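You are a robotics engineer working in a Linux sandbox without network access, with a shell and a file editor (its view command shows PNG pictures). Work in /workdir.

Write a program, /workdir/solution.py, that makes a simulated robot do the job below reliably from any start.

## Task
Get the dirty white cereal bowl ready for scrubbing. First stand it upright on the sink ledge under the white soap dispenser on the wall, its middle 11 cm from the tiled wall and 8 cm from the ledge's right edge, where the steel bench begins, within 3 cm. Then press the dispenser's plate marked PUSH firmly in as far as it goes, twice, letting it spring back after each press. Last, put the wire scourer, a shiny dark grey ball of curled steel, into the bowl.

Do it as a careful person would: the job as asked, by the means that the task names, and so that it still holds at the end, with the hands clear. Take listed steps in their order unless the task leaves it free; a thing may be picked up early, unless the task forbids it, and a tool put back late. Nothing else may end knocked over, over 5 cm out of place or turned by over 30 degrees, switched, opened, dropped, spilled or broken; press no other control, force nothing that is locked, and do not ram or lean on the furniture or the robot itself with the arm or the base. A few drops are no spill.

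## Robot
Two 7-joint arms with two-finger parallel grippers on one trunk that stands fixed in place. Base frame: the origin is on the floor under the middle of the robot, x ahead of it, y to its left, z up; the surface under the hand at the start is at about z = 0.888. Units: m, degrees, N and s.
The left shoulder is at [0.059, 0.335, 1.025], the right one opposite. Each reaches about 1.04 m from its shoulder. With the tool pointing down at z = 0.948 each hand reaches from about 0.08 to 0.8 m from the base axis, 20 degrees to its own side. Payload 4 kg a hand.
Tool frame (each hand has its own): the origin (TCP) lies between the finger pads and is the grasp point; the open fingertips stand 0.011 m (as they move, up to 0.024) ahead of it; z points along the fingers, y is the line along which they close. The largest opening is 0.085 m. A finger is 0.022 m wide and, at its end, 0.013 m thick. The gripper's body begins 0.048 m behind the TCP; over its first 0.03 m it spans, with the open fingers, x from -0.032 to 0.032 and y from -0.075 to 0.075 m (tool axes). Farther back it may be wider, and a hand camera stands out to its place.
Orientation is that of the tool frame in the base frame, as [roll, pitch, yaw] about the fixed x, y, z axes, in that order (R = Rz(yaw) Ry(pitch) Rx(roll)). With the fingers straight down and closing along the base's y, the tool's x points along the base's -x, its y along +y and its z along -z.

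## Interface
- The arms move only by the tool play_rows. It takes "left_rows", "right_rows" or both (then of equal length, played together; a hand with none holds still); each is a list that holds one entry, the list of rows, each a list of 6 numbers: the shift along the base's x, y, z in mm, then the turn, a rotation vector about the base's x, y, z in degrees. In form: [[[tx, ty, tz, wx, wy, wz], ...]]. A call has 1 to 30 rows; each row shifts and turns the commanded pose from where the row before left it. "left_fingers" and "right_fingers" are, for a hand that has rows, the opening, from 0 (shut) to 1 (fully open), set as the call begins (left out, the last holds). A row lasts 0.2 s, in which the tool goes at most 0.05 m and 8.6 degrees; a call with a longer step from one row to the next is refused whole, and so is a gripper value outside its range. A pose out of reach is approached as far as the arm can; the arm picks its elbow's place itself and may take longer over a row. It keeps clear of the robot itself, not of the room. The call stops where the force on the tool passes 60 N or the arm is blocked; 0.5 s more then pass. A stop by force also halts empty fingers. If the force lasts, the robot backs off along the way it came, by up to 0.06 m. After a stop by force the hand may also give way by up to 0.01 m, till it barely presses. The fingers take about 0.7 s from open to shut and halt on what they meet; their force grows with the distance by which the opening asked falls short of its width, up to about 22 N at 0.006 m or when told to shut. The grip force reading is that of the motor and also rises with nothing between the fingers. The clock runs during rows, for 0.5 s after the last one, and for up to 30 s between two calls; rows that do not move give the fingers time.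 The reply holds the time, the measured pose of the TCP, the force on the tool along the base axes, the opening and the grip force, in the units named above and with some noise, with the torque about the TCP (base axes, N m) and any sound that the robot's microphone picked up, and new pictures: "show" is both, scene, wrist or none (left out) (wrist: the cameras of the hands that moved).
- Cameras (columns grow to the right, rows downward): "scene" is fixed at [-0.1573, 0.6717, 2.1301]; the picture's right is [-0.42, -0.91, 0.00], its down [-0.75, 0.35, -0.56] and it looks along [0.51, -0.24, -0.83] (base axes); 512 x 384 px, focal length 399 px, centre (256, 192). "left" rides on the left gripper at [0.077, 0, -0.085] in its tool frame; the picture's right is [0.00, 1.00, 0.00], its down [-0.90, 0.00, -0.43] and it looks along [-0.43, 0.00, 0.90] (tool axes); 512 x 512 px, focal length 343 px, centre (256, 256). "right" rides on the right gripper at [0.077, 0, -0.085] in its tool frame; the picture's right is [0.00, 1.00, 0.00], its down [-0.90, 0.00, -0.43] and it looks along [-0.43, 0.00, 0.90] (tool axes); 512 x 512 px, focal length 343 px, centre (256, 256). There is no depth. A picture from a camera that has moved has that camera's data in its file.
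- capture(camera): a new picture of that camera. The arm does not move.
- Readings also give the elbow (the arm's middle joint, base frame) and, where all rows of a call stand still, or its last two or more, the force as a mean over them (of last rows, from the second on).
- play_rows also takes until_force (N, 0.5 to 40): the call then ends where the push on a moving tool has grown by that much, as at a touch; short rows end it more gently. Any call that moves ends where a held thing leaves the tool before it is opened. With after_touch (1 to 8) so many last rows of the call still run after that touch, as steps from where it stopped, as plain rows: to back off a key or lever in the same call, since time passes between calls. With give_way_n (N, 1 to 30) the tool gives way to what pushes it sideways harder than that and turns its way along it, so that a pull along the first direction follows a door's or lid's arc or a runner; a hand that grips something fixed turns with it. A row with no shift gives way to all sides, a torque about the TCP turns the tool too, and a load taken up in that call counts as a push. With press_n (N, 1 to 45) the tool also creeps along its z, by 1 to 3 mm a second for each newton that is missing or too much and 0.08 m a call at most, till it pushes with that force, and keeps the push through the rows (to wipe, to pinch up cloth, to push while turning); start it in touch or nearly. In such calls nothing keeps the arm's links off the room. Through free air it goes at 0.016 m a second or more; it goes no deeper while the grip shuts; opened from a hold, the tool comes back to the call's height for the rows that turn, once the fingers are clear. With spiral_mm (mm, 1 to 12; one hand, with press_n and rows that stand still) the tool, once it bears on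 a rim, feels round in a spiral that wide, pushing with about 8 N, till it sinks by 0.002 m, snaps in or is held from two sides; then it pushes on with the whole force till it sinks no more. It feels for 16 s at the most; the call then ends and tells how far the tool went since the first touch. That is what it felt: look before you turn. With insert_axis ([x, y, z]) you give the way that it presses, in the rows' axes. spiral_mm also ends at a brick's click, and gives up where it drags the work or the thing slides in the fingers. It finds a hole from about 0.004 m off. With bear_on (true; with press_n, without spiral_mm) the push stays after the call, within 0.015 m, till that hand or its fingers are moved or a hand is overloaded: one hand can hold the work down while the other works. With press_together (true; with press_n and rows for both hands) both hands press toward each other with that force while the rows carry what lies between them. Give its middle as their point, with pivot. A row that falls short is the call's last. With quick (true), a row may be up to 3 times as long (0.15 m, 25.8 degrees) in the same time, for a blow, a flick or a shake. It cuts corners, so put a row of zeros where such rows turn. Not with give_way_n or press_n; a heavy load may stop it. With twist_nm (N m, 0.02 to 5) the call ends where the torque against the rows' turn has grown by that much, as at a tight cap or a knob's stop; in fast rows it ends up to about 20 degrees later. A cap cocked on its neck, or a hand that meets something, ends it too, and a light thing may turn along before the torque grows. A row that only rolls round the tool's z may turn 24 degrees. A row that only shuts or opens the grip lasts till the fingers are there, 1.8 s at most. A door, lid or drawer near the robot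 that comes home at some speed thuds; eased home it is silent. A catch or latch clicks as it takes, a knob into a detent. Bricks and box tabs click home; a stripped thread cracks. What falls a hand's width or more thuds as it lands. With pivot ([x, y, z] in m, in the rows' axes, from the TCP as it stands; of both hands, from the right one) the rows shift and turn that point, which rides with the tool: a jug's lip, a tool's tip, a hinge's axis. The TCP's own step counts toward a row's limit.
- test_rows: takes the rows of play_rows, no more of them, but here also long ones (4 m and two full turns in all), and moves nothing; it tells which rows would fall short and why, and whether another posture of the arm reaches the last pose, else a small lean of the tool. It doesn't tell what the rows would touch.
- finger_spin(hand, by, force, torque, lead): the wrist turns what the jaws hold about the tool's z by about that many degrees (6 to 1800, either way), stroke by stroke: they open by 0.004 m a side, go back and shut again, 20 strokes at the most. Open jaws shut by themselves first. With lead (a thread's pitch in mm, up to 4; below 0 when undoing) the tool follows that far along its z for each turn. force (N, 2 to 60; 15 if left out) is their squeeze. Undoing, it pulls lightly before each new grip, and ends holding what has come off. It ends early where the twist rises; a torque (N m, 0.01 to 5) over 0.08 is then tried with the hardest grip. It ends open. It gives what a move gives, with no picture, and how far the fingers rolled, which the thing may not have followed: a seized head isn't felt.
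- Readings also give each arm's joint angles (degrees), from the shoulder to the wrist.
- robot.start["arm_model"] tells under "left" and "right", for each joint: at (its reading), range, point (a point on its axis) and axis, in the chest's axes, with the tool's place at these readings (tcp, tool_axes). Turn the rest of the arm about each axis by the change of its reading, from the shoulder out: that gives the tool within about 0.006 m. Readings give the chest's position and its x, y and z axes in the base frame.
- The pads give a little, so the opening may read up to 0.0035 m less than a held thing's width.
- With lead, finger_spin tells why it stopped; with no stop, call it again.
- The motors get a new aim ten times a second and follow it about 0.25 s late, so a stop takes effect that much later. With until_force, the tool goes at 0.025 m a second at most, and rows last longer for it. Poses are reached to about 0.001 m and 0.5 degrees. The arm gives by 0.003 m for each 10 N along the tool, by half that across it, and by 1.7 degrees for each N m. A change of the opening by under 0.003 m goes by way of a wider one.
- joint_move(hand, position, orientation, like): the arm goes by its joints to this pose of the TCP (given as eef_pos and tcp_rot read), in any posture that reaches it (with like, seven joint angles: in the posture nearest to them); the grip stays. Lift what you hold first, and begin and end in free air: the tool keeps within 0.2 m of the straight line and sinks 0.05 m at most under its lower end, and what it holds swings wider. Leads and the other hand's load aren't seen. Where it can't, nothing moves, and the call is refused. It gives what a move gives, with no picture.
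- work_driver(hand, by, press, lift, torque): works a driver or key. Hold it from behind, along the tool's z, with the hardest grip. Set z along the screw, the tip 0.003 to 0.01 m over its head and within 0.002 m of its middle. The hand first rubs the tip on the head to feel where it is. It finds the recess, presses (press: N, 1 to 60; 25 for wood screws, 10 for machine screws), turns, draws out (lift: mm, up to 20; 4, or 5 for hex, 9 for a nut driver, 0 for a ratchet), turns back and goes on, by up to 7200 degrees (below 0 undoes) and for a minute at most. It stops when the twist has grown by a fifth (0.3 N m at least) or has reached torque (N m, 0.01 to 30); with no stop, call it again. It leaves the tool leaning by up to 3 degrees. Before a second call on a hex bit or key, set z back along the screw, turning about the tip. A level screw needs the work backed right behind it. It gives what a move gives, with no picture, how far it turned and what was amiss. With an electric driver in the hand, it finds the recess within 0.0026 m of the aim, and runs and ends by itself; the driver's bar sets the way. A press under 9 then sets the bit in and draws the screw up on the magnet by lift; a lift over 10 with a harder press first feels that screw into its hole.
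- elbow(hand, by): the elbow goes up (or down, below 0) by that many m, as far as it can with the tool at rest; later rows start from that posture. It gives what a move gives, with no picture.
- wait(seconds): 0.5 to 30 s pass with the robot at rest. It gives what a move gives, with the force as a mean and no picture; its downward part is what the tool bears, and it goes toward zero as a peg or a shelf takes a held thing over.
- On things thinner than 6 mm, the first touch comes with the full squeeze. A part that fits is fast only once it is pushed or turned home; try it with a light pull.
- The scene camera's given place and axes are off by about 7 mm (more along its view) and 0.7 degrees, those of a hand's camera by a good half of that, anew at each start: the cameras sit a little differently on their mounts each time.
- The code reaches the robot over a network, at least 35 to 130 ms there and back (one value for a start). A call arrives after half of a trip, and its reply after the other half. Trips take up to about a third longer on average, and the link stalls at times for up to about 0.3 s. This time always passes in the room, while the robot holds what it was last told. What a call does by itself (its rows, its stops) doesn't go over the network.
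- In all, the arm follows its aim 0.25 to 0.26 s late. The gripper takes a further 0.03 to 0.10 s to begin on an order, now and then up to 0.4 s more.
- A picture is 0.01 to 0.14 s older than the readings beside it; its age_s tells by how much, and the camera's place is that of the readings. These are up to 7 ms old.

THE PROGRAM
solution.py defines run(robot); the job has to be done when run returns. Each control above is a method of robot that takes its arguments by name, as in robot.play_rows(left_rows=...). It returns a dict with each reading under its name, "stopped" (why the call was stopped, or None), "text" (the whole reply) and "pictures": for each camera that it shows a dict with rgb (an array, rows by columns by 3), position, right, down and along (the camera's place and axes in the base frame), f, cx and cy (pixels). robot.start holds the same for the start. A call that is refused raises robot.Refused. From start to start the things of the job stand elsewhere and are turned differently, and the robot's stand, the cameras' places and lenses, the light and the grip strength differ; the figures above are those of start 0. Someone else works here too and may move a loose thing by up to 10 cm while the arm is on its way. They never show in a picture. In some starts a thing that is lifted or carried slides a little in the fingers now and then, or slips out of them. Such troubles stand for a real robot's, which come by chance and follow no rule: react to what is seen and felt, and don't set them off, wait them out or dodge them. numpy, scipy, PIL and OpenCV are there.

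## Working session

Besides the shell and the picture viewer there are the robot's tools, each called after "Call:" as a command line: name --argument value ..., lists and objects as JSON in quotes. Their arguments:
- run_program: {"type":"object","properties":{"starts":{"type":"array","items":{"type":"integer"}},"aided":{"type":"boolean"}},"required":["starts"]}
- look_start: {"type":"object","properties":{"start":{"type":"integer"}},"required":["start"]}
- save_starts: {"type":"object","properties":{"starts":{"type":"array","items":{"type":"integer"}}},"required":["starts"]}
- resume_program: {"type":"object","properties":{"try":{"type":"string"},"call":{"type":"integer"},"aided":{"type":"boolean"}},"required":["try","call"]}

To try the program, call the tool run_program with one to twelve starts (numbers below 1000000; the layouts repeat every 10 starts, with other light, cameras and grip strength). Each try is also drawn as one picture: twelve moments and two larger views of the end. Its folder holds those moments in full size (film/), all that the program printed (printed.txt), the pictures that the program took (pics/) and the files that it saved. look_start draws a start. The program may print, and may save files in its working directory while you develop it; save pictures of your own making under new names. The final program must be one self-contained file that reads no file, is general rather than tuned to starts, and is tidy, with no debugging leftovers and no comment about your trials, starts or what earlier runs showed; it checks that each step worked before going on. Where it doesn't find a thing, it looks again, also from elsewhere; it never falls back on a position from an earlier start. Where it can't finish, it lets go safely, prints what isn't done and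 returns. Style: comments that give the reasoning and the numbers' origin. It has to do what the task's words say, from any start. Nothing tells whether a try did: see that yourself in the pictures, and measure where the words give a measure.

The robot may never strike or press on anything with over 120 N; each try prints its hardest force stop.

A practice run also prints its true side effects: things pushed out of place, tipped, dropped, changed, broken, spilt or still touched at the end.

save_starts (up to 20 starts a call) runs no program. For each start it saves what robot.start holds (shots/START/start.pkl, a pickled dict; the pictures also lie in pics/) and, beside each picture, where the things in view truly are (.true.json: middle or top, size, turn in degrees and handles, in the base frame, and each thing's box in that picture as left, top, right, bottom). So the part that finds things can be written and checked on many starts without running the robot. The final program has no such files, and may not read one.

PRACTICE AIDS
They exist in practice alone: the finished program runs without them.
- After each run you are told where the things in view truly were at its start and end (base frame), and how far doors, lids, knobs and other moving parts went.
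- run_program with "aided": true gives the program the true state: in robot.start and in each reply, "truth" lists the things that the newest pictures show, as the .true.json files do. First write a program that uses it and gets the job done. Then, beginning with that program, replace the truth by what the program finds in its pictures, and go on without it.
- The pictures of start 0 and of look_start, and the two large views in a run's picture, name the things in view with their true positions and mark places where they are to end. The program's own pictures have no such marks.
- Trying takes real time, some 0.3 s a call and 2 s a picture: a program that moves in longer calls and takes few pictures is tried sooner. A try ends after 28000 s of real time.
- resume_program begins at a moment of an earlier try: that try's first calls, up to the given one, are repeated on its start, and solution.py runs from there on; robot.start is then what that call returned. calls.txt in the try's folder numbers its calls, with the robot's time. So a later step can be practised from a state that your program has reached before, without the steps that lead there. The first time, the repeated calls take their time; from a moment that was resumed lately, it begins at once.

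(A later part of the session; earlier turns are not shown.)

View /workdir/tmp/sc0.png

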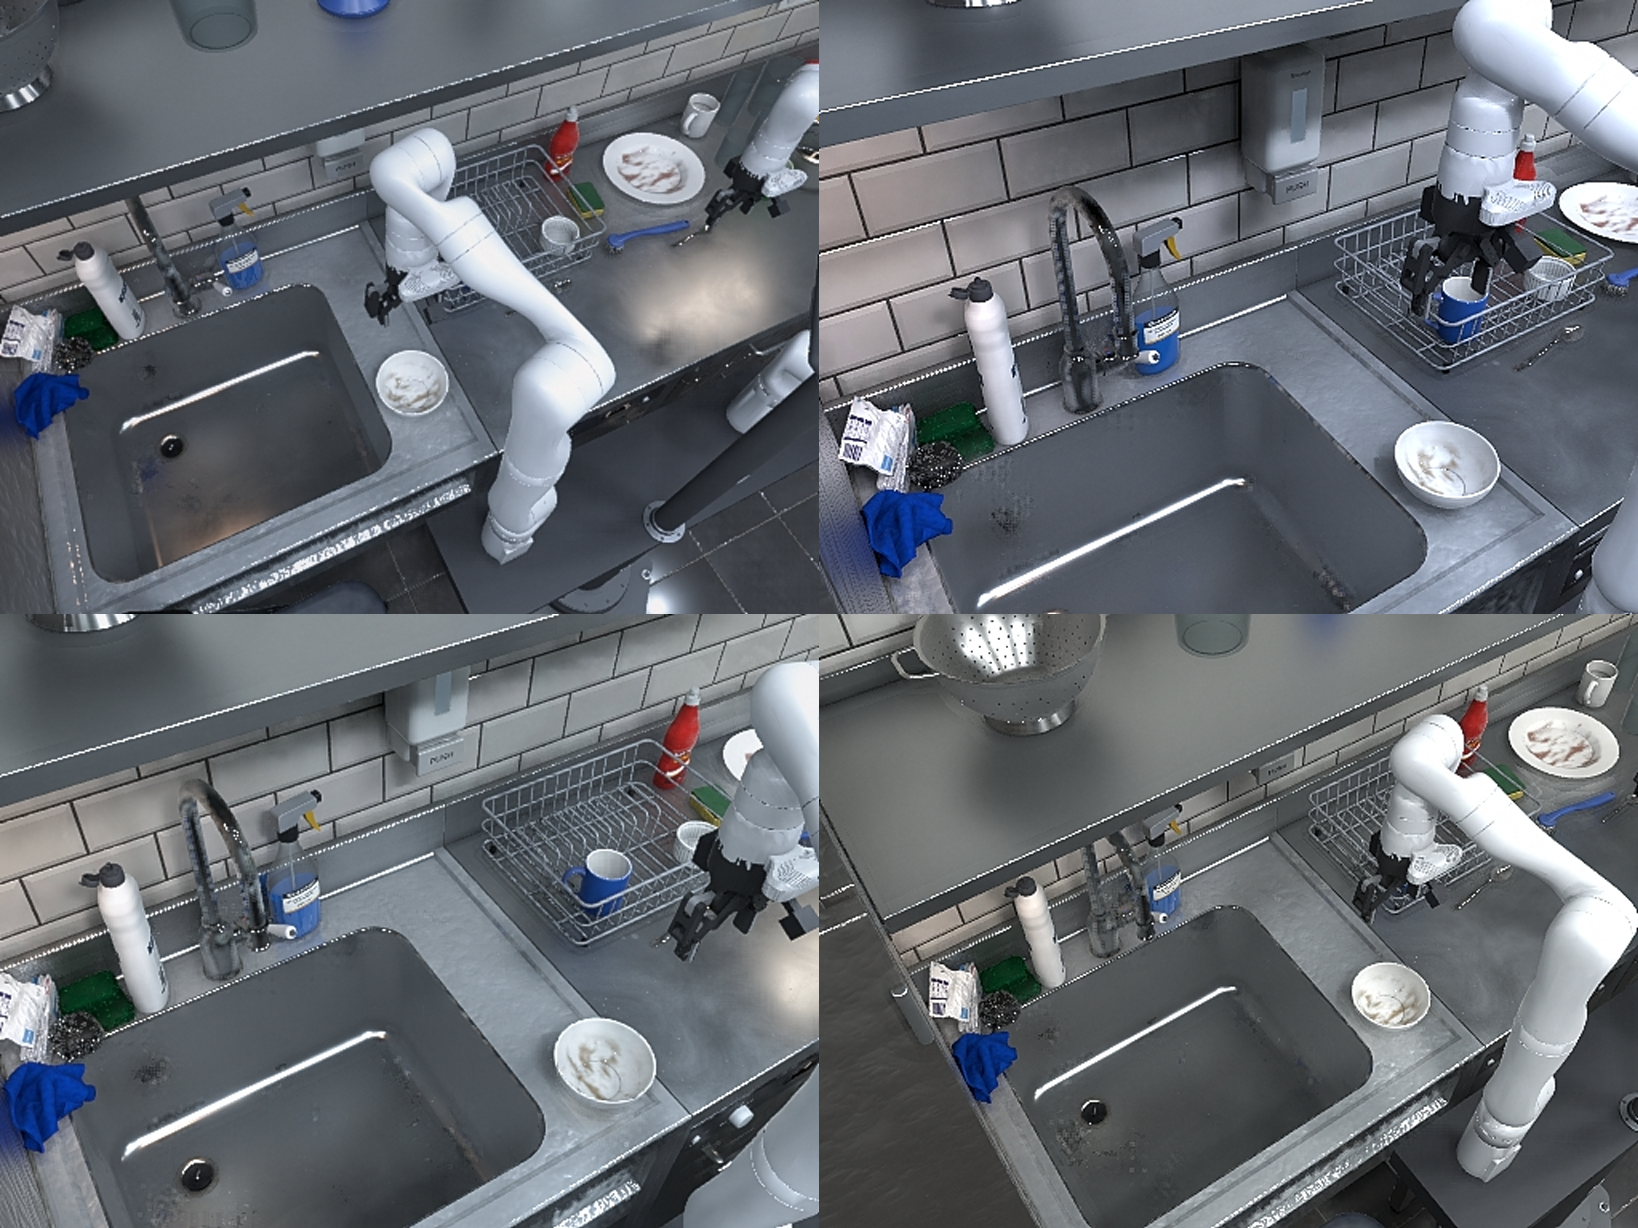

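View /workdir/tmp/sc1.png

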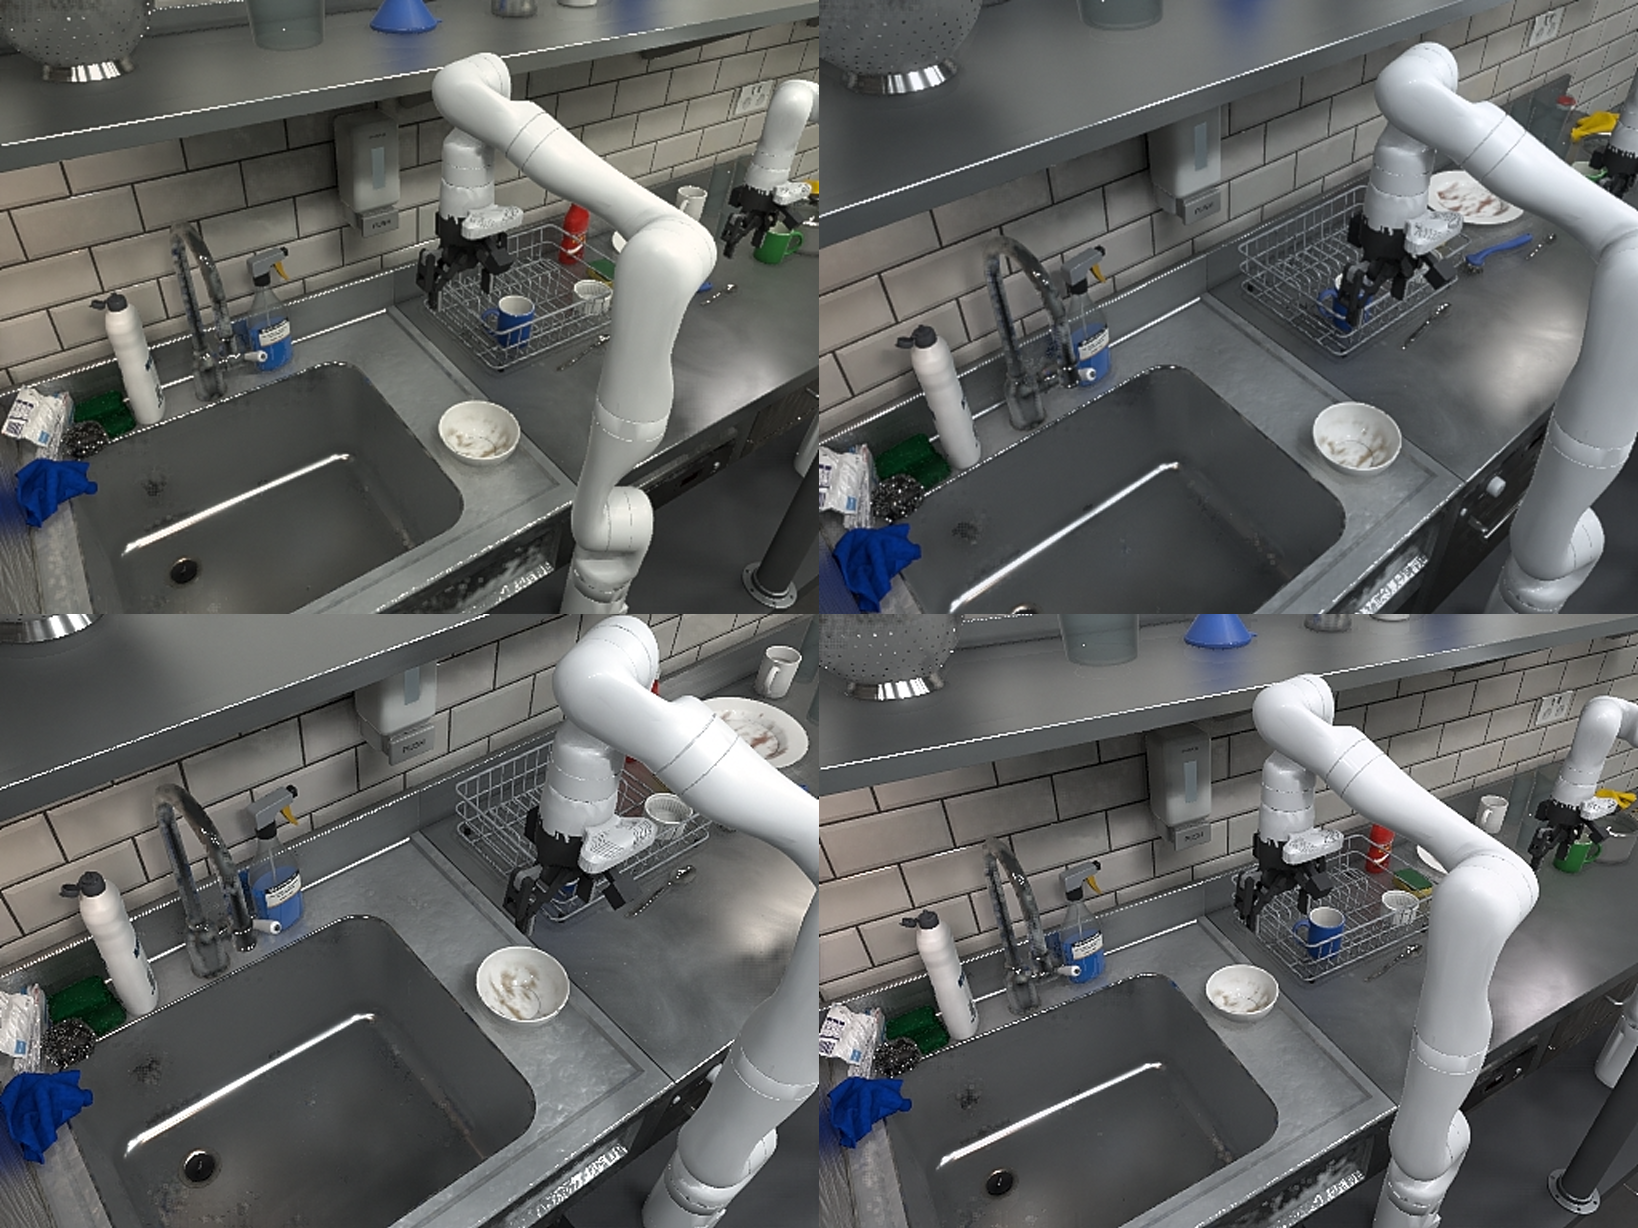

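View /workdir/tmp/sc2.png

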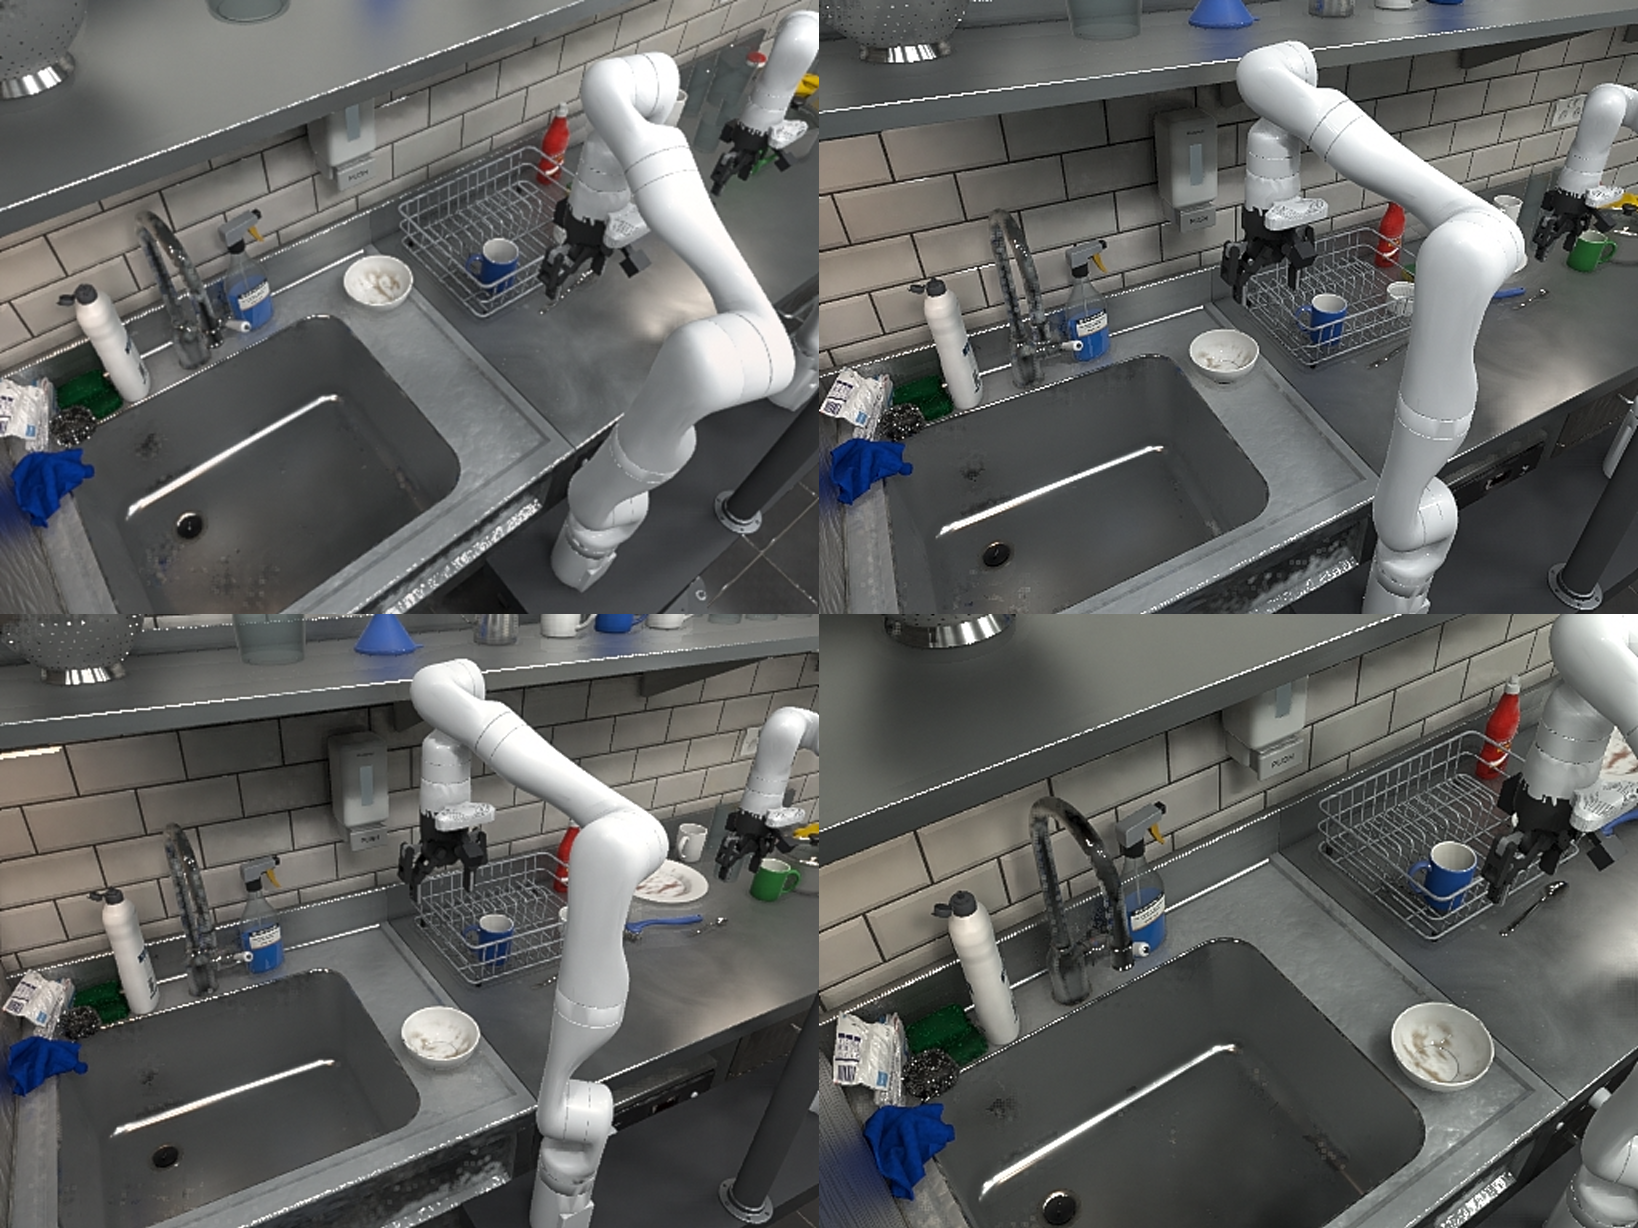

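```bash
cd /workdir; python3 -c "
import json,pickle
for i in range(20):
    s=pickle.load(open(f'shots/{i}/start.pkl','rb'))
    t={}
    for c in ['scene','left','right']:
        for x in json.load(open(f'shots/{i}/pics/000_{c}.true.json'))['things']: t.setdefault(x['name'],x)
    print(i,'L',s['left_eef_pos'],s['left_tcp_rot'],'R',s['right_eef_pos'],'cam',s['pictures']['scene']['position'],s['pictures']['scene']['f'],s['pictures']['left']['f'], s['left_joint angles'])
    for n in ['cereal bowl','sink ledge','dish soap dispenser push pad','wire scourer']:
        x=t.get(n); 
        if x: print('    ',{k:v for k,v in x.items() if k not in('box','corners','moves','now')})
    print('    ',[n for n in t])
"
```

```text
0 L [0.3478, 0.4175, 1.28] [180.0, 0.0, 180.0] R [0.3738, -0.3353, 1.1294] cam [-0.1573  0.6717  2.1301] 399.1 342.6 [-14.5, 2.9, 3.0, 59.8, -0.2, 117.4, -162.6]
     {'name': 'cereal bowl', 'centre': [0.38, 0.395, 0.914], 'size': [0.15, 0.148, 0.068], 'yaw': -90.0, 'tilt': 0, 'foot_top_z': [0.88, 0.948]}
     {'name': 'sink ledge', 'top': [0.54, 0.395, 0.88], 'size': [0.14, 0.54], 'yaw': -90.0}
     {'name': 'dish soap dispenser push pad', 'centre': [0.802, 0.36, 1.172], 'handles': [[0.796, 0.36, 1.17]], 'axis': [1.0, 0.0, 0.0], 'shut_open': [0.0, 0.012]}
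     {'name': 'wire scourer', 'centre': [0.77, 1.032, 0.905], 'top_z': 0.931}
     ['cereal bowl', 'sink ledge', 'dish soap dispenser push pad', 'wire scourer', 'dish brush', 'teaspoon', 'ramekin', 'sponge', 'spoon', 'dinner plate', 'top drawer']
1 L [0.3265, 0.4345, 1.2799] [-180.0, 0.0, -180.0] R [0.3739, -0.3354, 1.1292] cam [-0.1936  1.0537  1.8391] 516.7 342.6 [-9.7, 0.6, 12.3, 62.2, -0.1, 117.3, -158.1]
     {'name': 'cereal bowl', 'centre': [0.348, 0.353, 0.914], 'size': [0.15, 0.148, 0.068], 'yaw': -178.0, 'tilt': 0, 'foot_top_z': [0.88, 0.948]}
     {'name': 'sink ledge', 'top': [0.54, 0.345, 0.88], 'size': [0.14, 0.54], 'yaw': -90.0}
     {'name': 'dish soap dispenser push pad', 'centre': [0.802, 0.31, 1.172], 'handles': [[0.796, 0.31, 1.17]], 'axis': [1.0, 0.0, 0.0], 'shut_open': [0.0, 0.012]}
     {'name': 'wire scourer', 'centre': [0.77, 0.982, 0.905], 'top_z': 0.931}
     ['cereal bowl', 'sink ledge', 'dish soap dispenser push pad', 'wire scourer', 'dish brush', 'teaspoon', 'ramekin', 'spoon', 'sponge']
2 L [0.2785, 0.2531, 1.2791] [-179.9, 0.2, -180.0] R [0.3739, -0.3355, 1.1291] cam [-0.0965  0.8949  1.9995] 527.5 342.6 [20.8, -6.6, 1.4, 69.0, 0.2, 117.5, 160.6]
     {'name': 'cereal bowl', 'centre': [0.355, 0.273, 0.914], 'size': [0.15, 0.148, 0.068], 'yaw': 179.0, 'tilt': 0, 'foot_top_z': [0.88, 0.948]}
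     {'name': 'sink ledge', 'top': [0.59, 0.295, 0.88], 'size': [0.14, 0.54], 'yaw': -90.0}
     {'name': 'dish soap dispenser push pad', 'centre': [0.852, 0.26, 1.172], 'handles': [[0.846, 0.26, 1.17]], 'axis': [1.0, 0.0, 0.0], 'shut_open': [0.0, 0.012]}
     {'name': 'wire scourer', 'centre': [0.82, 0.932, 0.905], 'top_z': 0.931}
     ['cereal bowl', 'sink ledge', 'dish soap dispenser push pad', 'wire scourer', 'dish brush', 'teaspoon', 'spoon', 'ramekin', 'sponge']
3 L [0.3488, 0.4164, 1.2801] [180.0, 0.0, 180.0] R [0.3734, -0.3353, 1.1295] cam [-0.2065  1.0991  2.31  ] 527.5 342.6 [-14.0, 3.0, 3.3, 59.7, -0.2, 117.4, -162.8]
     {'name': 'cereal bowl', 'centre': [0.356, 0.345, 0.914], 'size': [0.15, 0.148, 0.068], 'yaw': -90.0, 'tilt': 0, 'foot_top_z': [0.88, 0.948]}
     {'name': 'sink ledge', 'top': [0.54, 0.345, 0.88], 'size': [0.14, 0.54], 'yaw': -90.0}
     {'name': 'dish soap dispenser push pad', 'centre': [0.802, 0.31, 1.172], 'handles': [[0.796, 0.31, 1.17]], 'axis': [1.0, 0.0, 0.0], 'shut_open': [0.0, 0.012]}
     {'name': 'wire scourer', 'centre': [0.77, 0.982, 0.905], 'top_z': 0.931}
     ['cereal bowl', 'sink ledge', 'dish soap dispenser push pad', 'wire scourer', 'dish brush', 'teaspoon', 'ramekin', 'spoon', 'sponge']
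4 L [0.3556, 0.4106, 1.2797] [180.0, 0.1, 180.0] R [0.3734, -0.3352, 1.1293] cam [-0.3178  0.8976  1.8345] 411.0 342.6 [31.8, 3.6, 53.7, 60.3, -3.3, 117.5, -159.7]
     {'name': 'cereal bowl', 'centre': [0.371, 0.345, 0.914], 'size': [0.15, 0.148, 0.068], 'yaw': -90.0, 'tilt': 0, 'foot_top_z': [0.88, 0.948]}
     {'name': 'sink ledge', 'top': [0.54, 0.345, 0.88], 'size': [0.14, 0.54], 'yaw': -90.0}
     {'name': 'dish soap dispenser push pad', 'centre': [0.802, 0.31, 1.172], 'handles': [[0.796, 0.31, 1.17]], 'axis': [1.0, 0.0, 0.0], 'shut_open': [0.0, 0.012]}
     {'name': 'wire scourer', 'centre': [0.77, 0.982, 0.905], 'top_z': 0.931}
     ['cereal bowl', 'sink ledge', 'dish soap dispenser push pad', 'wire scourer', 'dish brush', 'teaspoon', 'ramekin', 'spoon', 'sponge']
5 L [0.3698, 0.3977, 1.2797] [180.0, 0.1, -180.0] R [0.3738, -0.3355, 1.1292] cam [-0.0784  1.0508  1.9016] 453.9 342.6 [13.6, 4.9, 31.1, 58.2, -2.8, 117.5, -164.0]
     {'name': 'cereal bowl', 'centre': [0.4, 0.345, 0.914], 'size': [0.15, 0.148, 0.068], 'yaw': -90.0, 'tilt': 0, 'foot_top_z': [0.88, 0.948]}
     {'name': 'sink ledge', 'top': [0.59, 0.345, 0.88], 'size': [0.14, 0.54], 'yaw': -90.0}
     {'name': 'dish soap dispenser push pad', 'centre': [0.852, 0.31, 1.172], 'handles': [[0.846, 0.31, 1.17]], 'axis': [1.0, 0.0, 0.0], 'shut_open': [0.0, 0.012]}
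     {'name': 'wire scourer', 'centre': [0.82, 0.982, 0.905], 'top_z': 0.931}
     ['cereal bowl', 'sink ledge', 'dish soap dispenser push pad', 'wire scourer', 'dish brush', 'teaspoon', 'ramekin', 'spoon', 'sponge']
6 L [0.3298, 0.4317, 1.2801] [-180.0, 0.0, -180.0] R [0.3735, -0.3355, 1.1293] cam [-0.0832  0.929   1.9797] 491.3 342.6 [-2.4, 0.7, 19.2, 62.0, -0.3, 117.3, -158.6]
     {'name': 'cereal bowl', 'centre': [0.437, 0.345, 0.914], 'size': [0.15, 0.148, 0.068], 'yaw': 178.0, 'tilt': 0, 'foot_top_z': [0.88, 0.948]}
     {'name': 'dish soap dispenser push pad', 'centre': [0.802, 0.31, 1.172], 'handles': [[0.796, 0.31, 1.17]], 'axis': [1.0, 0.0, 0.0], 'shut_open': [0.0, 0.012]}
     {'name': 'wire scourer', 'centre': [0.77, 0.982, 0.905], 'top_z': 0.931}
     ['cereal bowl', 'dish soap dispenser push pad', 'wire scourer', 'dish brush', 'teaspoon', 'ramekin', 'spoon', 'sponge']
7 L [0.3538, 0.4126, 1.28] [-180.0, 0.0, 180.0] R [0.3735, -0.3353, 1.1294] cam [-0.2483  0.8791  1.8345] 396.3 342.6 [-11.7, 3.4, 4.8, 59.2, -0.3, 117.4, -163.7]
     {'name': 'cereal bowl', 'centre': [0.545, 0.345, 0.914], 'size': [0.15, 0.148, 0.068], 'yaw': -90.0, 'tilt': 0, 'foot_top_z': [0.88, 0.948]}
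     {'name': 'sink ledge', 'top': [0.54, 0.345, 0.88], 'size': [0.14, 0.54], 'yaw': -90.0}
     {'name': 'dish soap dispenser push pad', 'centre': [0.802, 0.31, 1.172], 'handles': [[0.796, 0.31, 1.17]], 'axis': [1.0, 0.0, 0.0], 'shut_open': [0.0, 0.012]}
     {'name': 'wire scourer', 'centre': [0.77, 0.982, 0.905], 'top_z': 0.931}
     ['cereal bowl', 'sink ledge', 'dish soap dispenser push pad', 'wire scourer', 'dish brush', 'teaspoon', 'ramekin', 'spoon', 'sponge']
8 L [0.2763, 0.2557, 1.2788] [-179.9, 0.2, -180.0] R [0.3736, -0.3354, 1.1291] cam [-0.1265  0.8495  1.9733] 406.4 342.6 [20.2, -7.0, 1.2, 69.3, 0.2, 117.5, 161.1]
     {'name': 'cereal bowl', 'centre': [0.718, 0.325, 0.914], 'size': [0.15, 0.148, 0.068], 'yaw': 0.0, 'tilt': 0, 'foot_top_z': [0.88, 0.948]}
     {'name': 'sink ledge', 'top': [0.54, 0.345, 0.88], 'size': [0.14, 0.54], 'yaw': -90.0}
     {'name': 'dish soap dispenser push pad', 'centre': [0.802, 0.31, 1.172], 'handles': [[0.796, 0.31, 1.17]], 'axis': [1.0, 0.0, 0.0], 'shut_open': [0.0, 0.012]}
     {'name': 'wire scourer', 'centre': [0.77, 0.982, 0.905], 'top_z': 0.931}
     ['cereal bowl', 'sink ledge', 'dish soap dispenser push pad', 'wire scourer', 'dish brush', 'teaspoon', 'ramekin', 'spoon', 'sponge']
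9 L [0.3425, 0.422, 1.2799] [-180.0, 0.0, -180.0] R [0.374, -0.3354, 1.1291] cam [-0.3107  0.8527  1.7784] 390.7 342.6 [7.8, 1.9, 28.0, 61.0, -1.0, 117.3, -160.2]
     {'name': 'cereal bowl', 'centre': [0.619, 0.345, 0.914], 'size': [0.15, 0.148, 0.068], 'yaw': -90.0, 'tilt': 0, 'foot_top_z': [0.88, 0.948]}
     {'name': 'sink ledge', 'top': [0.54, 0.345, 0.88], 'size': [0.14, 0.54], 'yaw': -90.0}
     {'name': 'dish soap dispenser push pad', 'centre': [0.802, 0.31, 1.172], 'handles': [[0.796, 0.31, 1.17]], 'axis': [1.0, 0.0, 0.0], 'shut_open': [0.0, 0.012]}
     {'name': 'wire scourer', 'centre': [0.77, 0.982, 0.905], 'top_z': 0.931}
     ['cereal bowl', 'sink ledge', 'dish soap dispenser push pad', 'wire scourer', 'dish brush', 'teaspoon', 'ramekin', 'spoon', 'sponge']
10 L [0.3544, 0.4117, 1.2799] [-180.0, 0.1, -180.0] R [0.3737, -0.3353, 1.1292] cam [-0.4217  0.847   1.7845] 394.4 342.6 [36.9, 3.7, 59.8, 60.5, -3.7, 117.5, -158.8]
     {'name': 'cereal bowl', 'centre': [0.38, 0.395, 0.914], 'size': [0.15, 0.148, 0.068], 'yaw': -90.0, 'tilt': 0, 'foot_top_z': [0.88, 0.948]}
     {'name': 'sink ledge', 'top': [0.54, 0.395, 0.88], 'size': [0.14, 0.54], 'yaw': -90.0}
     {'name': 'dish soap dispenser push pad', 'centre': [0.802, 0.36, 1.172], 'handles': [[0.796, 0.36, 1.17]], 'axis': [1.0, 0.0, 0.0], 'shut_open': [0.0, 0.012]}
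     {'name': 'wire scourer', 'centre': [0.77, 1.032, 0.905], 'top_z': 0.931}
     ['cereal bowl', 'sink ledge', 'dish soap dispenser push pad', 'wire scourer', 'dish brush', 'teaspoon', 'ramekin', 'sponge', 'spoon', 'dinner plate', 'top drawer']
11 L [0.3229, 0.3276, 1.2798] [180.0, 0.0, -180.0] R [0.3739, -0.3356, 1.129] cam [-0.0632  1.0345  1.9623] 527.5 342.6 [56.2, -5.4, 48.2, 66.1, 4.5, 117.4, 174.0]
     {'name': 'cereal bowl', 'centre': [0.348, 0.353, 0.914], 'size': [0.15, 0.148, 0.068], 'yaw': -178.0, 'tilt': 0, 'foot_top_z': [0.88, 0.948]}
     {'name': 'sink ledge', 'top': [0.54, 0.345, 0.88], 'size': [0.14, 0.54], 'yaw': -90.0}
     {'name': 'dish soap dispenser push pad', 'centre': [0.802, 0.31, 1.172], 'handles': [[0.796, 0.31, 1.17]], 'axis': [1.0, 0.0, 0.0], 'shut_open': [0.0, 0.012]}
     {'name': 'wire scourer', 'centre': [0.77, 0.982, 0.905], 'top_z': 0.931}
     ['cereal bowl', 'sink ledge', 'dish soap dispenser push pad', 'wire scourer', 'dish brush', 'teaspoon', 'ramekin', 'spoon', 'sponge']
12 L [0.2851, 0.2453, 1.2795] [180.0, 0.1, -180.0] R [0.3736, -0.3354, 1.1293] cam [-0.1009  0.899   1.9934] 527.5 342.6 [32.6, -5.6, 10.1, 68.0, 1.1, 117.5, 157.9]
     {'name': 'cereal bowl', 'centre': [0.355, 0.273, 0.914], 'size': [0.15, 0.148, 0.068], 'yaw': 179.0, 'tilt': 0, 'foot_top_z': [0.88, 0.948]}
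     {'name': 'sink ledge', 'top': [0.59, 0.295, 0.88], 'size': [0.14, 0.54], 'yaw': -90.0}
     {'name': 'dish soap dispenser push pad', 'centre': [0.852, 0.26, 1.172], 'handles': [[0.846, 0.26, 1.17]], 'axis': [1.0, 0.0, 0.0], 'shut_open': [0.0, 0.012]}
     {'name': 'wire scourer', 'centre': [0.82, 0.932, 0.905], 'top_z': 0.931}
     ['cereal bowl', 'sink ledge', 'dish soap dispenser push pad', 'wire scourer', 'dish brush', 'teaspoon', 'spoon', 'ramekin', 'sponge']
13 L [0.2849, 0.361, 1.2787] [180.0, 0.2, 180.0] R [0.3735, -0.3355, 1.1292] cam [-0.0259  1.0937  1.9266] 458.0 342.6 [-6.7, -7.2, 1.1, 69.5, 0.2, 117.5, -172.1]
     {'name': 'cereal bowl', 'centre': [0.356, 0.345, 0.914], 'size': [0.15, 0.148, 0.068], 'yaw': -90.0, 'tilt': 0, 'foot_top_z': [0.88, 0.948]}
     {'name': 'sink ledge', 'top': [0.54, 0.345, 0.88], 'size': [0.14, 0.54], 'yaw': -90.0}
     {'name': 'dish soap dispenser push pad', 'centre': [0.802, 0.31, 1.172], 'handles': [[0.796, 0.31, 1.17]], 'axis': [1.0, 0.0, 0.0], 'shut_open': [0.0, 0.012]}
     {'name': 'wire scourer', 'centre': [0.77, 0.982, 0.905], 'top_z': 0.931}
     ['cereal bowl', 'sink ledge', 'dish soap dispenser push pad', 'wire scourer', 'dish brush', 'teaspoon', 'ramekin', 'spoon', 'sponge']
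14 L [0.3469, 0.4185, 1.28] [-180.0, 0.0, 180.0] R [0.3735, -0.3352, 1.1292] cam [-0.0068  0.8472  2.1128] 487.9 342.6 [7.9, 2.3, 27.6, 60.5, -1.2, 117.4, -160.9]
     {'name': 'cereal bowl', 'centre': [0.371, 0.345, 0.914], 'size': [0.15, 0.148, 0.068], 'yaw': -90.0, 'tilt': 0, 'foot_top_z': [0.88, 0.948]}
     {'name': 'sink ledge', 'top': [0.54, 0.345, 0.88], 'size': [0.14, 0.54], 'yaw': -90.0}
     {'name': 'dish soap dispenser push pad', 'centre': [0.802, 0.31, 1.172], 'handles': [[0.796, 0.31, 1.17]], 'axis': [1.0, 0.0, 0.0], 'shut_open': [0.0, 0.012]}
     {'name': 'wire scourer', 'centre': [0.77, 0.982, 0.905], 'top_z': 0.931}
     ['cereal bowl', 'sink ledge', 'dish soap dispenser push pad', 'wire scourer', 'dish brush', 'teaspoon', 'ramekin', 'spoon', 'sponge']
15 L [0.3184, 0.3318, 1.2796] [-180.0, 0.0, -180.0] R [0.3735, -0.3353, 1.1293] cam [-0.0087  1.1198  1.8839] 443.2 342.6 [50.8, -5.8, 43.6, 66.7, 4.5, 117.5, 174.8]
     {'name': 'cereal bowl', 'centre': [0.4, 0.345, 0.914], 'size': [0.15, 0.148, 0.068], 'yaw': -90.0, 'tilt': 0, 'foot_top_z': [0.88, 0.948]}
     {'name': 'sink ledge', 'top': [0.59, 0.345, 0.88], 'size': [0.14, 0.54], 'yaw': -90.0}
     {'name': 'dish soap dispenser push pad', 'centre': [0.852, 0.31, 1.172], 'handles': [[0.846, 0.31, 1.17]], 'axis': [1.0, 0.0, 0.0], 'shut_open': [0.0, 0.012]}
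     {'name': 'wire scourer', 'centre': [0.82, 0.982, 0.905], 'top_z': 0.931}
     ['cereal bowl', 'sink ledge', 'dish soap dispenser push pad', 'wire scourer', 'dish brush', 'teaspoon', 'ramekin', 'spoon', 'sponge']
16 L [0.326, 0.3244, 1.2799] [180.0, 0.0, 180.0] R [0.3736, -0.3352, 1.1294] cam [-0.3518  0.768   1.8299] 394.5 342.6 [59.9, -5.3, 51.3, 65.8, 4.6, 117.4, 173.4]
     {'name': 'cereal bowl', 'centre': [0.437, 0.345, 0.914], 'size': [0.15, 0.148, 0.068], 'yaw': 178.0, 'tilt': 0, 'foot_top_z': [0.88, 0.948]}
     {'name': 'dish soap dispenser push pad', 'centre': [0.802, 0.31, 1.172], 'handles': [[0.796, 0.31, 1.17]], 'axis': [1.0, 0.0, 0.0], 'shut_open': [0.0, 0.012]}
     {'name': 'wire scourer', 'centre': [0.77, 0.982, 0.905], 'top_z': 0.931}
     ['cereal bowl', 'dish soap dispenser push pad', 'wire scourer', 'dish brush', 'teaspoon', 'ramekin', 'spoon', 'sponge']
17 L [0.3273, 0.323, 1.28] [-180.0, 0.0, 180.0] R [0.3736, -0.3354, 1.1291] cam [-0.2497  0.547   2.0013] 388.4 342.6 [65.5, -5.7, 55.5, 65.7, 5.3, 117.5, 172.3]
     {'name': 'cereal bowl', 'centre': [0.545, 0.345, 0.914], 'size': [0.15, 0.148, 0.068], 'yaw': -90.0, 'tilt': 0, 'foot_top_z': [0.88, 0.948]}
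     {'name': 'sink ledge', 'top': [0.54, 0.345, 0.88], 'size': [0.14, 0.54], 'yaw': -90.0}
     {'name': 'dish soap dispenser push pad', 'centre': [0.802, 0.31, 1.172], 'handles': [[0.796, 0.31, 1.17]], 'axis': [1.0, 0.0, 0.0], 'shut_open': [0.0, 0.012]}
     {'name': 'wire scourer', 'centre': [0.77, 0.982, 0.905], 'top_z': 0.931}
     ['cereal bowl', 'sink ledge', 'dish soap dispenser push pad', 'wire scourer', 'dish brush', 'teaspoon', 'ramekin', 'spoon', 'sponge']
18 L [0.2819, 0.2496, 1.2794] [180.0, 0.1, 180.0] R [0.3735, -0.3354, 1.1294] cam [-0.1434  0.6777  2.0477] 394.9 342.6 [22.6, -6.0, 2.4, 68.4, 0.3, 117.5, 159.9]
     {'name': 'cereal bowl', 'centre': [0.718, 0.325, 0.914], 'size': [0.15, 0.148, 0.068], 'yaw': 0.0, 'tilt': 0, 'foot_top_z': [0.88, 0.948]}
     {'name': 'sink ledge', 'top': [0.54, 0.345, 0.88], 'size': [0.14, 0.54], 'yaw': -90.0}
     {'name': 'dish soap dispenser push pad', 'centre': [0.802, 0.31, 1.172], 'handles': [[0.796, 0.31, 1.17]], 'axis': [1.0, 0.0, 0.0], 'shut_open': [0.0, 0.012]}
     {'name': 'wire scourer', 'centre': [0.77, 0.982, 0.905], 'top_z': 0.931}
     ['cereal bowl', 'sink ledge', 'dish soap dispenser push pad', 'wire scourer', 'dish brush', 'teaspoon', 'ramekin', 'spoon', 'sponge']
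19 L [0.3257, 0.3248, 1.2802] [-180.0, 0.0, 180.0] R [0.3735, -0.3351, 1.1292] cam [-0.3358  0.846   2.294 ] 505.3 342.6 [52.9, -4.6, 45.9, 65.8, 3.7, 117.4, 174.6]
     {'name': 'cereal bowl', 'centre': [0.619, 0.345, 0.914], 'size': [0.15, 0.148, 0.068], 'yaw': -90.0, 'tilt': 0, 'foot_top_z': [0.88, 0.948]}
     {'name': 'sink ledge', 'top': [0.54, 0.345, 0.88], 'size': [0.14, 0.54], 'yaw': -90.0}
     {'name': 'dish soap dispenser push pad', 'centre': [0.802, 0.31, 1.172], 'handles': [[0.796, 0.31, 1.17]], 'axis': [1.0, 0.0, 0.0], 'shut_open': [0.0, 0.012]}
     {'name': 'wire scourer', 'centre': [0.77, 0.982, 0.905], 'top_z': 0.931}
     ['cereal bowl', 'sink ledge', 'dish soap dispenser push pad', 'wire scourer', 'dish brush', 'teaspoon', 'ramekin', 'spoon', 'sponge']
```

```bash
cd /workdir; cat > geo.py <<'EOF'
import numpy as np, json, cv2, pickle
def load(path):
    c=json.load(open(path.replace('.png','.json')))
    c={k:(np.array(v) if isinstance(v,list) else v) for k,v in c.items()}
    c['rgb']=cv2.imread(path)[:,:,::-1].copy()
    return c
def ray(c,u,v):
    d=c['along']+c['right']*(u-c['cx'])/c['f']+c['down']*(v-c['cy'])/c['f']
    return d/np.linalg.norm(d)
def hit(c,u,v,ax,val):
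    d=ray(c,u,v); return c['position']+d*(val-c['position'][ax])/d[ax]
def proj(c,p):
    q=np.asarray(p,float)-c['position']; z=q@c['along']
    return np.stack([c['cx']+c['f']*(q@c['right'])/z,c['cy']+c['f']*(q@c['down'])/z],-1)
def tri(obs):
    A=np.zeros((3,3));b=np.zeros(3)
    for c,u,v in obs:
        d=ray(c,u,v);M=np.eye(3)-np.outer(d,d);A+=M;b+=M@c['position']
    return np.linalg.solve(A,b)
EOF
python3 -c "
from geo import *
# shelf front top edge: intersect planes from several scene cameras (pixel picks from the 1.6x montage)
picks={0:[(0,203),(480,75)],1:[(0,112),(430,25)],2:[(0,160),(560,10)],4:[(0,148),(700,35)],9:[(0,115),(700,15)],10:[(0,123),(700,38)]}
off={0:0,1:0,2:0.05,4:0,9:0,10:0}
A=[];b=[]
for i,ps in picks.items():
    c=load(f'shots/{i}/pics/000_scene.png')
    for u,v in ps:
        d=ray(c,u/1.6,v/1.6); n=np.array([d[2],-d[0]]); n/=np.linalg.norm(n)
        A.append(n); b.append(n@(c['position'][[0,2]]-[off[i],0]))
print(np.linalg.lstsq(np.array(A),np.array(b),rcond=None))
"
python3 -c "
import cv2,numpy as np
ims=[cv2.imread(f'/workdir/shots/{i}/pics/000_left.png') for i in [1,2,5,7,8,19]]
cv2.imwrite(f'/workdir/tmp/l0.png',np.vstack([np.hstack(ims[:3]),np.hstack(ims[3:])]))
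"
```

```text
(array([0.51363941, 1.56580991]), array([0.00158782]), np.int32(2), array([3.4123791, 0.5963798]))
```

View /workdir/tmp/l0.png

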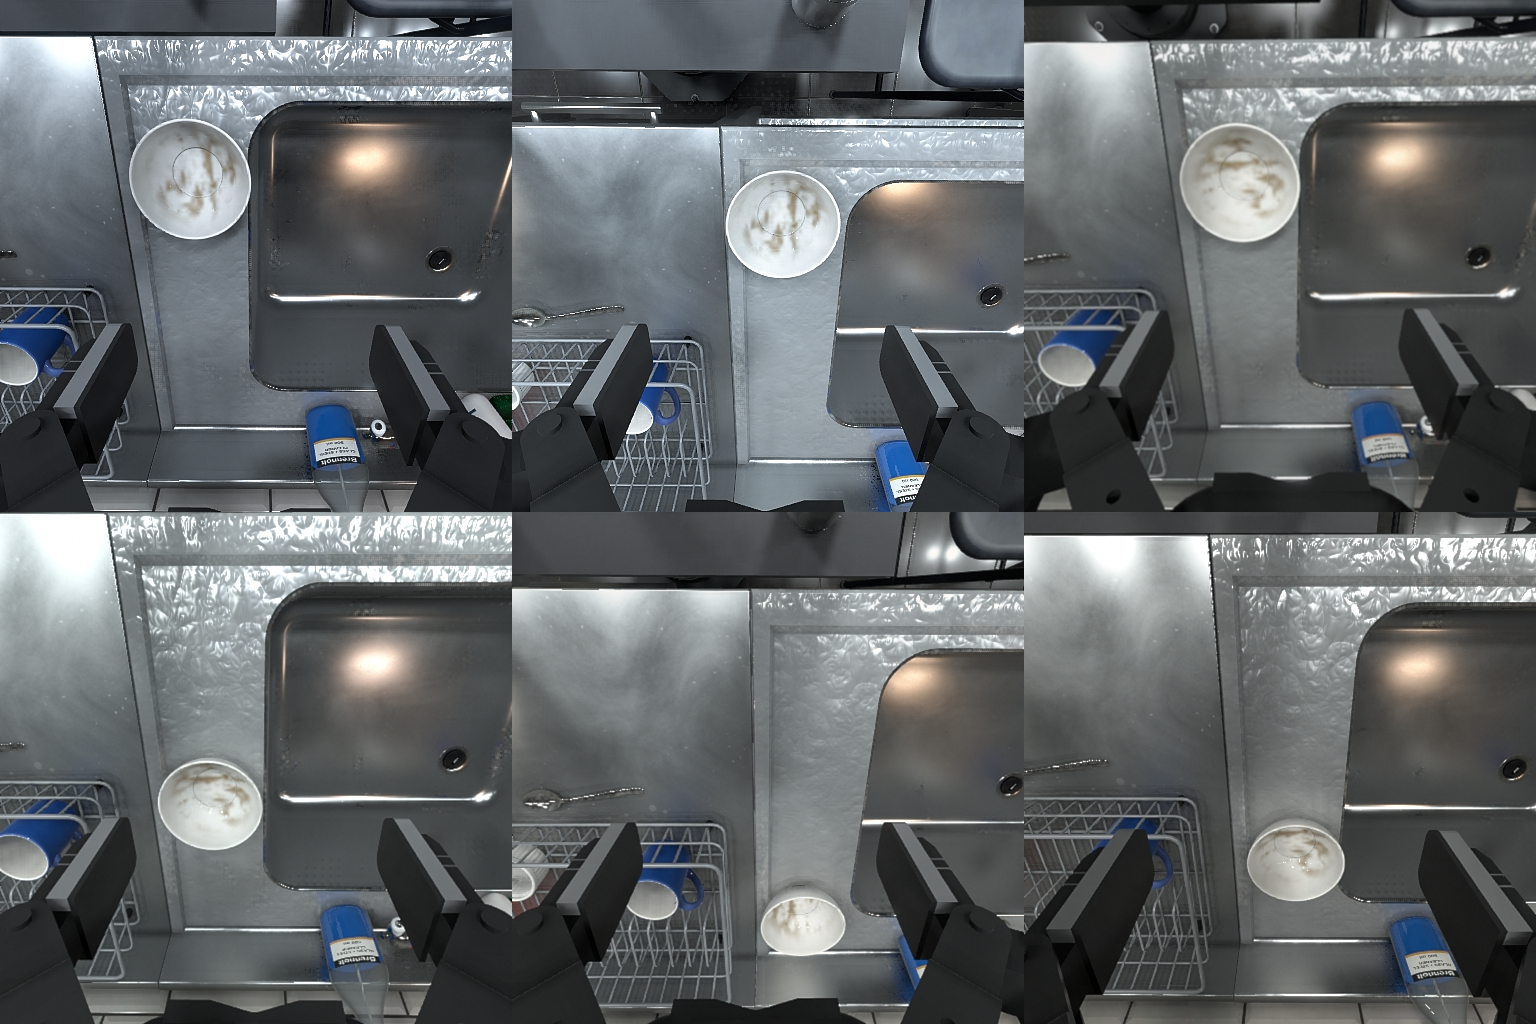

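```bash
cd /workdir; cat > lib0.py <<'EOF'
import numpy as np
from scipy.spatial.transform import Rotation as Rot
np.set_printoptions(precision=4, suppress=True, linewidth=160)
def tool(head, dip, roll=0):
    """z points along heading (deg from +x to +y), dipped below level; roll 0 = camera on top"""
    base = np.array([[0,0,1],[0,-1,0],[1,0,0]],float)
    return (Rot.from_euler('ZY',[head,dip],degrees=True)*Rot.from_matrix(base)*Rot.from_euler('z',roll,degrees=True))
class Arm:
    def __init__(s, robot):
        s.robot=robot; s.last=robot.start
    @property
    def p(s): return np.array(s.last['left_eef_pos'])
    @property
    def R(s): return Rot.from_euler('xyz',s.last['left_tcp_rot'],degrees=True)
    def play(s, rows, **kw):
        s.last=s.robot.play_rows(left_rows=[[list(map(float,r)) for r in rows]],**kw)
        l=s.last
        print('  ->',l['time_s'],l['left_eef_pos'],l['left_tcp_rot'],'F',l['left_wrist_force'],'T',l['left_wrist_torque'],'op',l['left_opening'],l['left_grip_force'],'q',l['left_joint angles'],'el',l['left_elbow'],l['stopped'])
        return l
    def go(s,p,R=None,step=0.035,turn=7,**kw):
        d=np.asarray(p)-s.p; w=np.zeros(3) if R is None else (R*s.R.inv()).as_rotvec(degrees=True)
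        n=max(1,int(np.ceil(max(np.linalg.norm(d)/step,np.linalg.norm(w)/turn))))
        row=np.r_[d*1000/n,w/n]
        while n>0:
            k=min(n,30); n-=k
            l=s.play([row]*k,**kw)
            if l['stopped']: break
        return l
    def snap(s):
        r=s.robot.capture(camera='left'); return r['pictures']['left']
EOF
cat lib0.py > solution.py; cat >> solution.py <<'EOF'
def run(robot):
    a=Arm(robot)
    q7=robot.start['left_joint angles'][6]
    sg=1 if q7<0 else -1
    a.play([[0,0,-100/24,0,0,-sg*7.5]]*24)
    print(a.last['text'])
    a.go([0.50,0.38,1.15],tool(0,50)); a.snap()
    a.go([0.55,0.38,1.17],tool(0,10)); a.snap()
    a.go([0.68,0.36,1.17],tool(0,0)); a.snap()
    a.go([0.68,0.42,1.10],tool(-20,-30)); a.snap()
    a.go([0.50,0.45,1.15],tool(30,20)); a.snap()
    a.go([0.50,0.75,1.10],tool(45,25)); a.snap()
    a.go([0.62,0.885,1.03],tool(45,25)); a.snap()
    a.go([0.68,0.945,0.98],tool(45,25)); a.snap()
    r=robot.capture(camera='scene'); print(r['text']); print(r.keys())
    for dip in (20,25,30,35,40):
      for head in (30,45):
        d=np.array([0.77,1.032,0.91])-a.p; w=(tool(head,dip)*a.R.inv()).as_rotvec(degrees=True)
        print(head,dip,robot.test_rows(left_rows=[[list(np.r_[d*1000,w])]]))
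EOF
```

```text
(no output)
```

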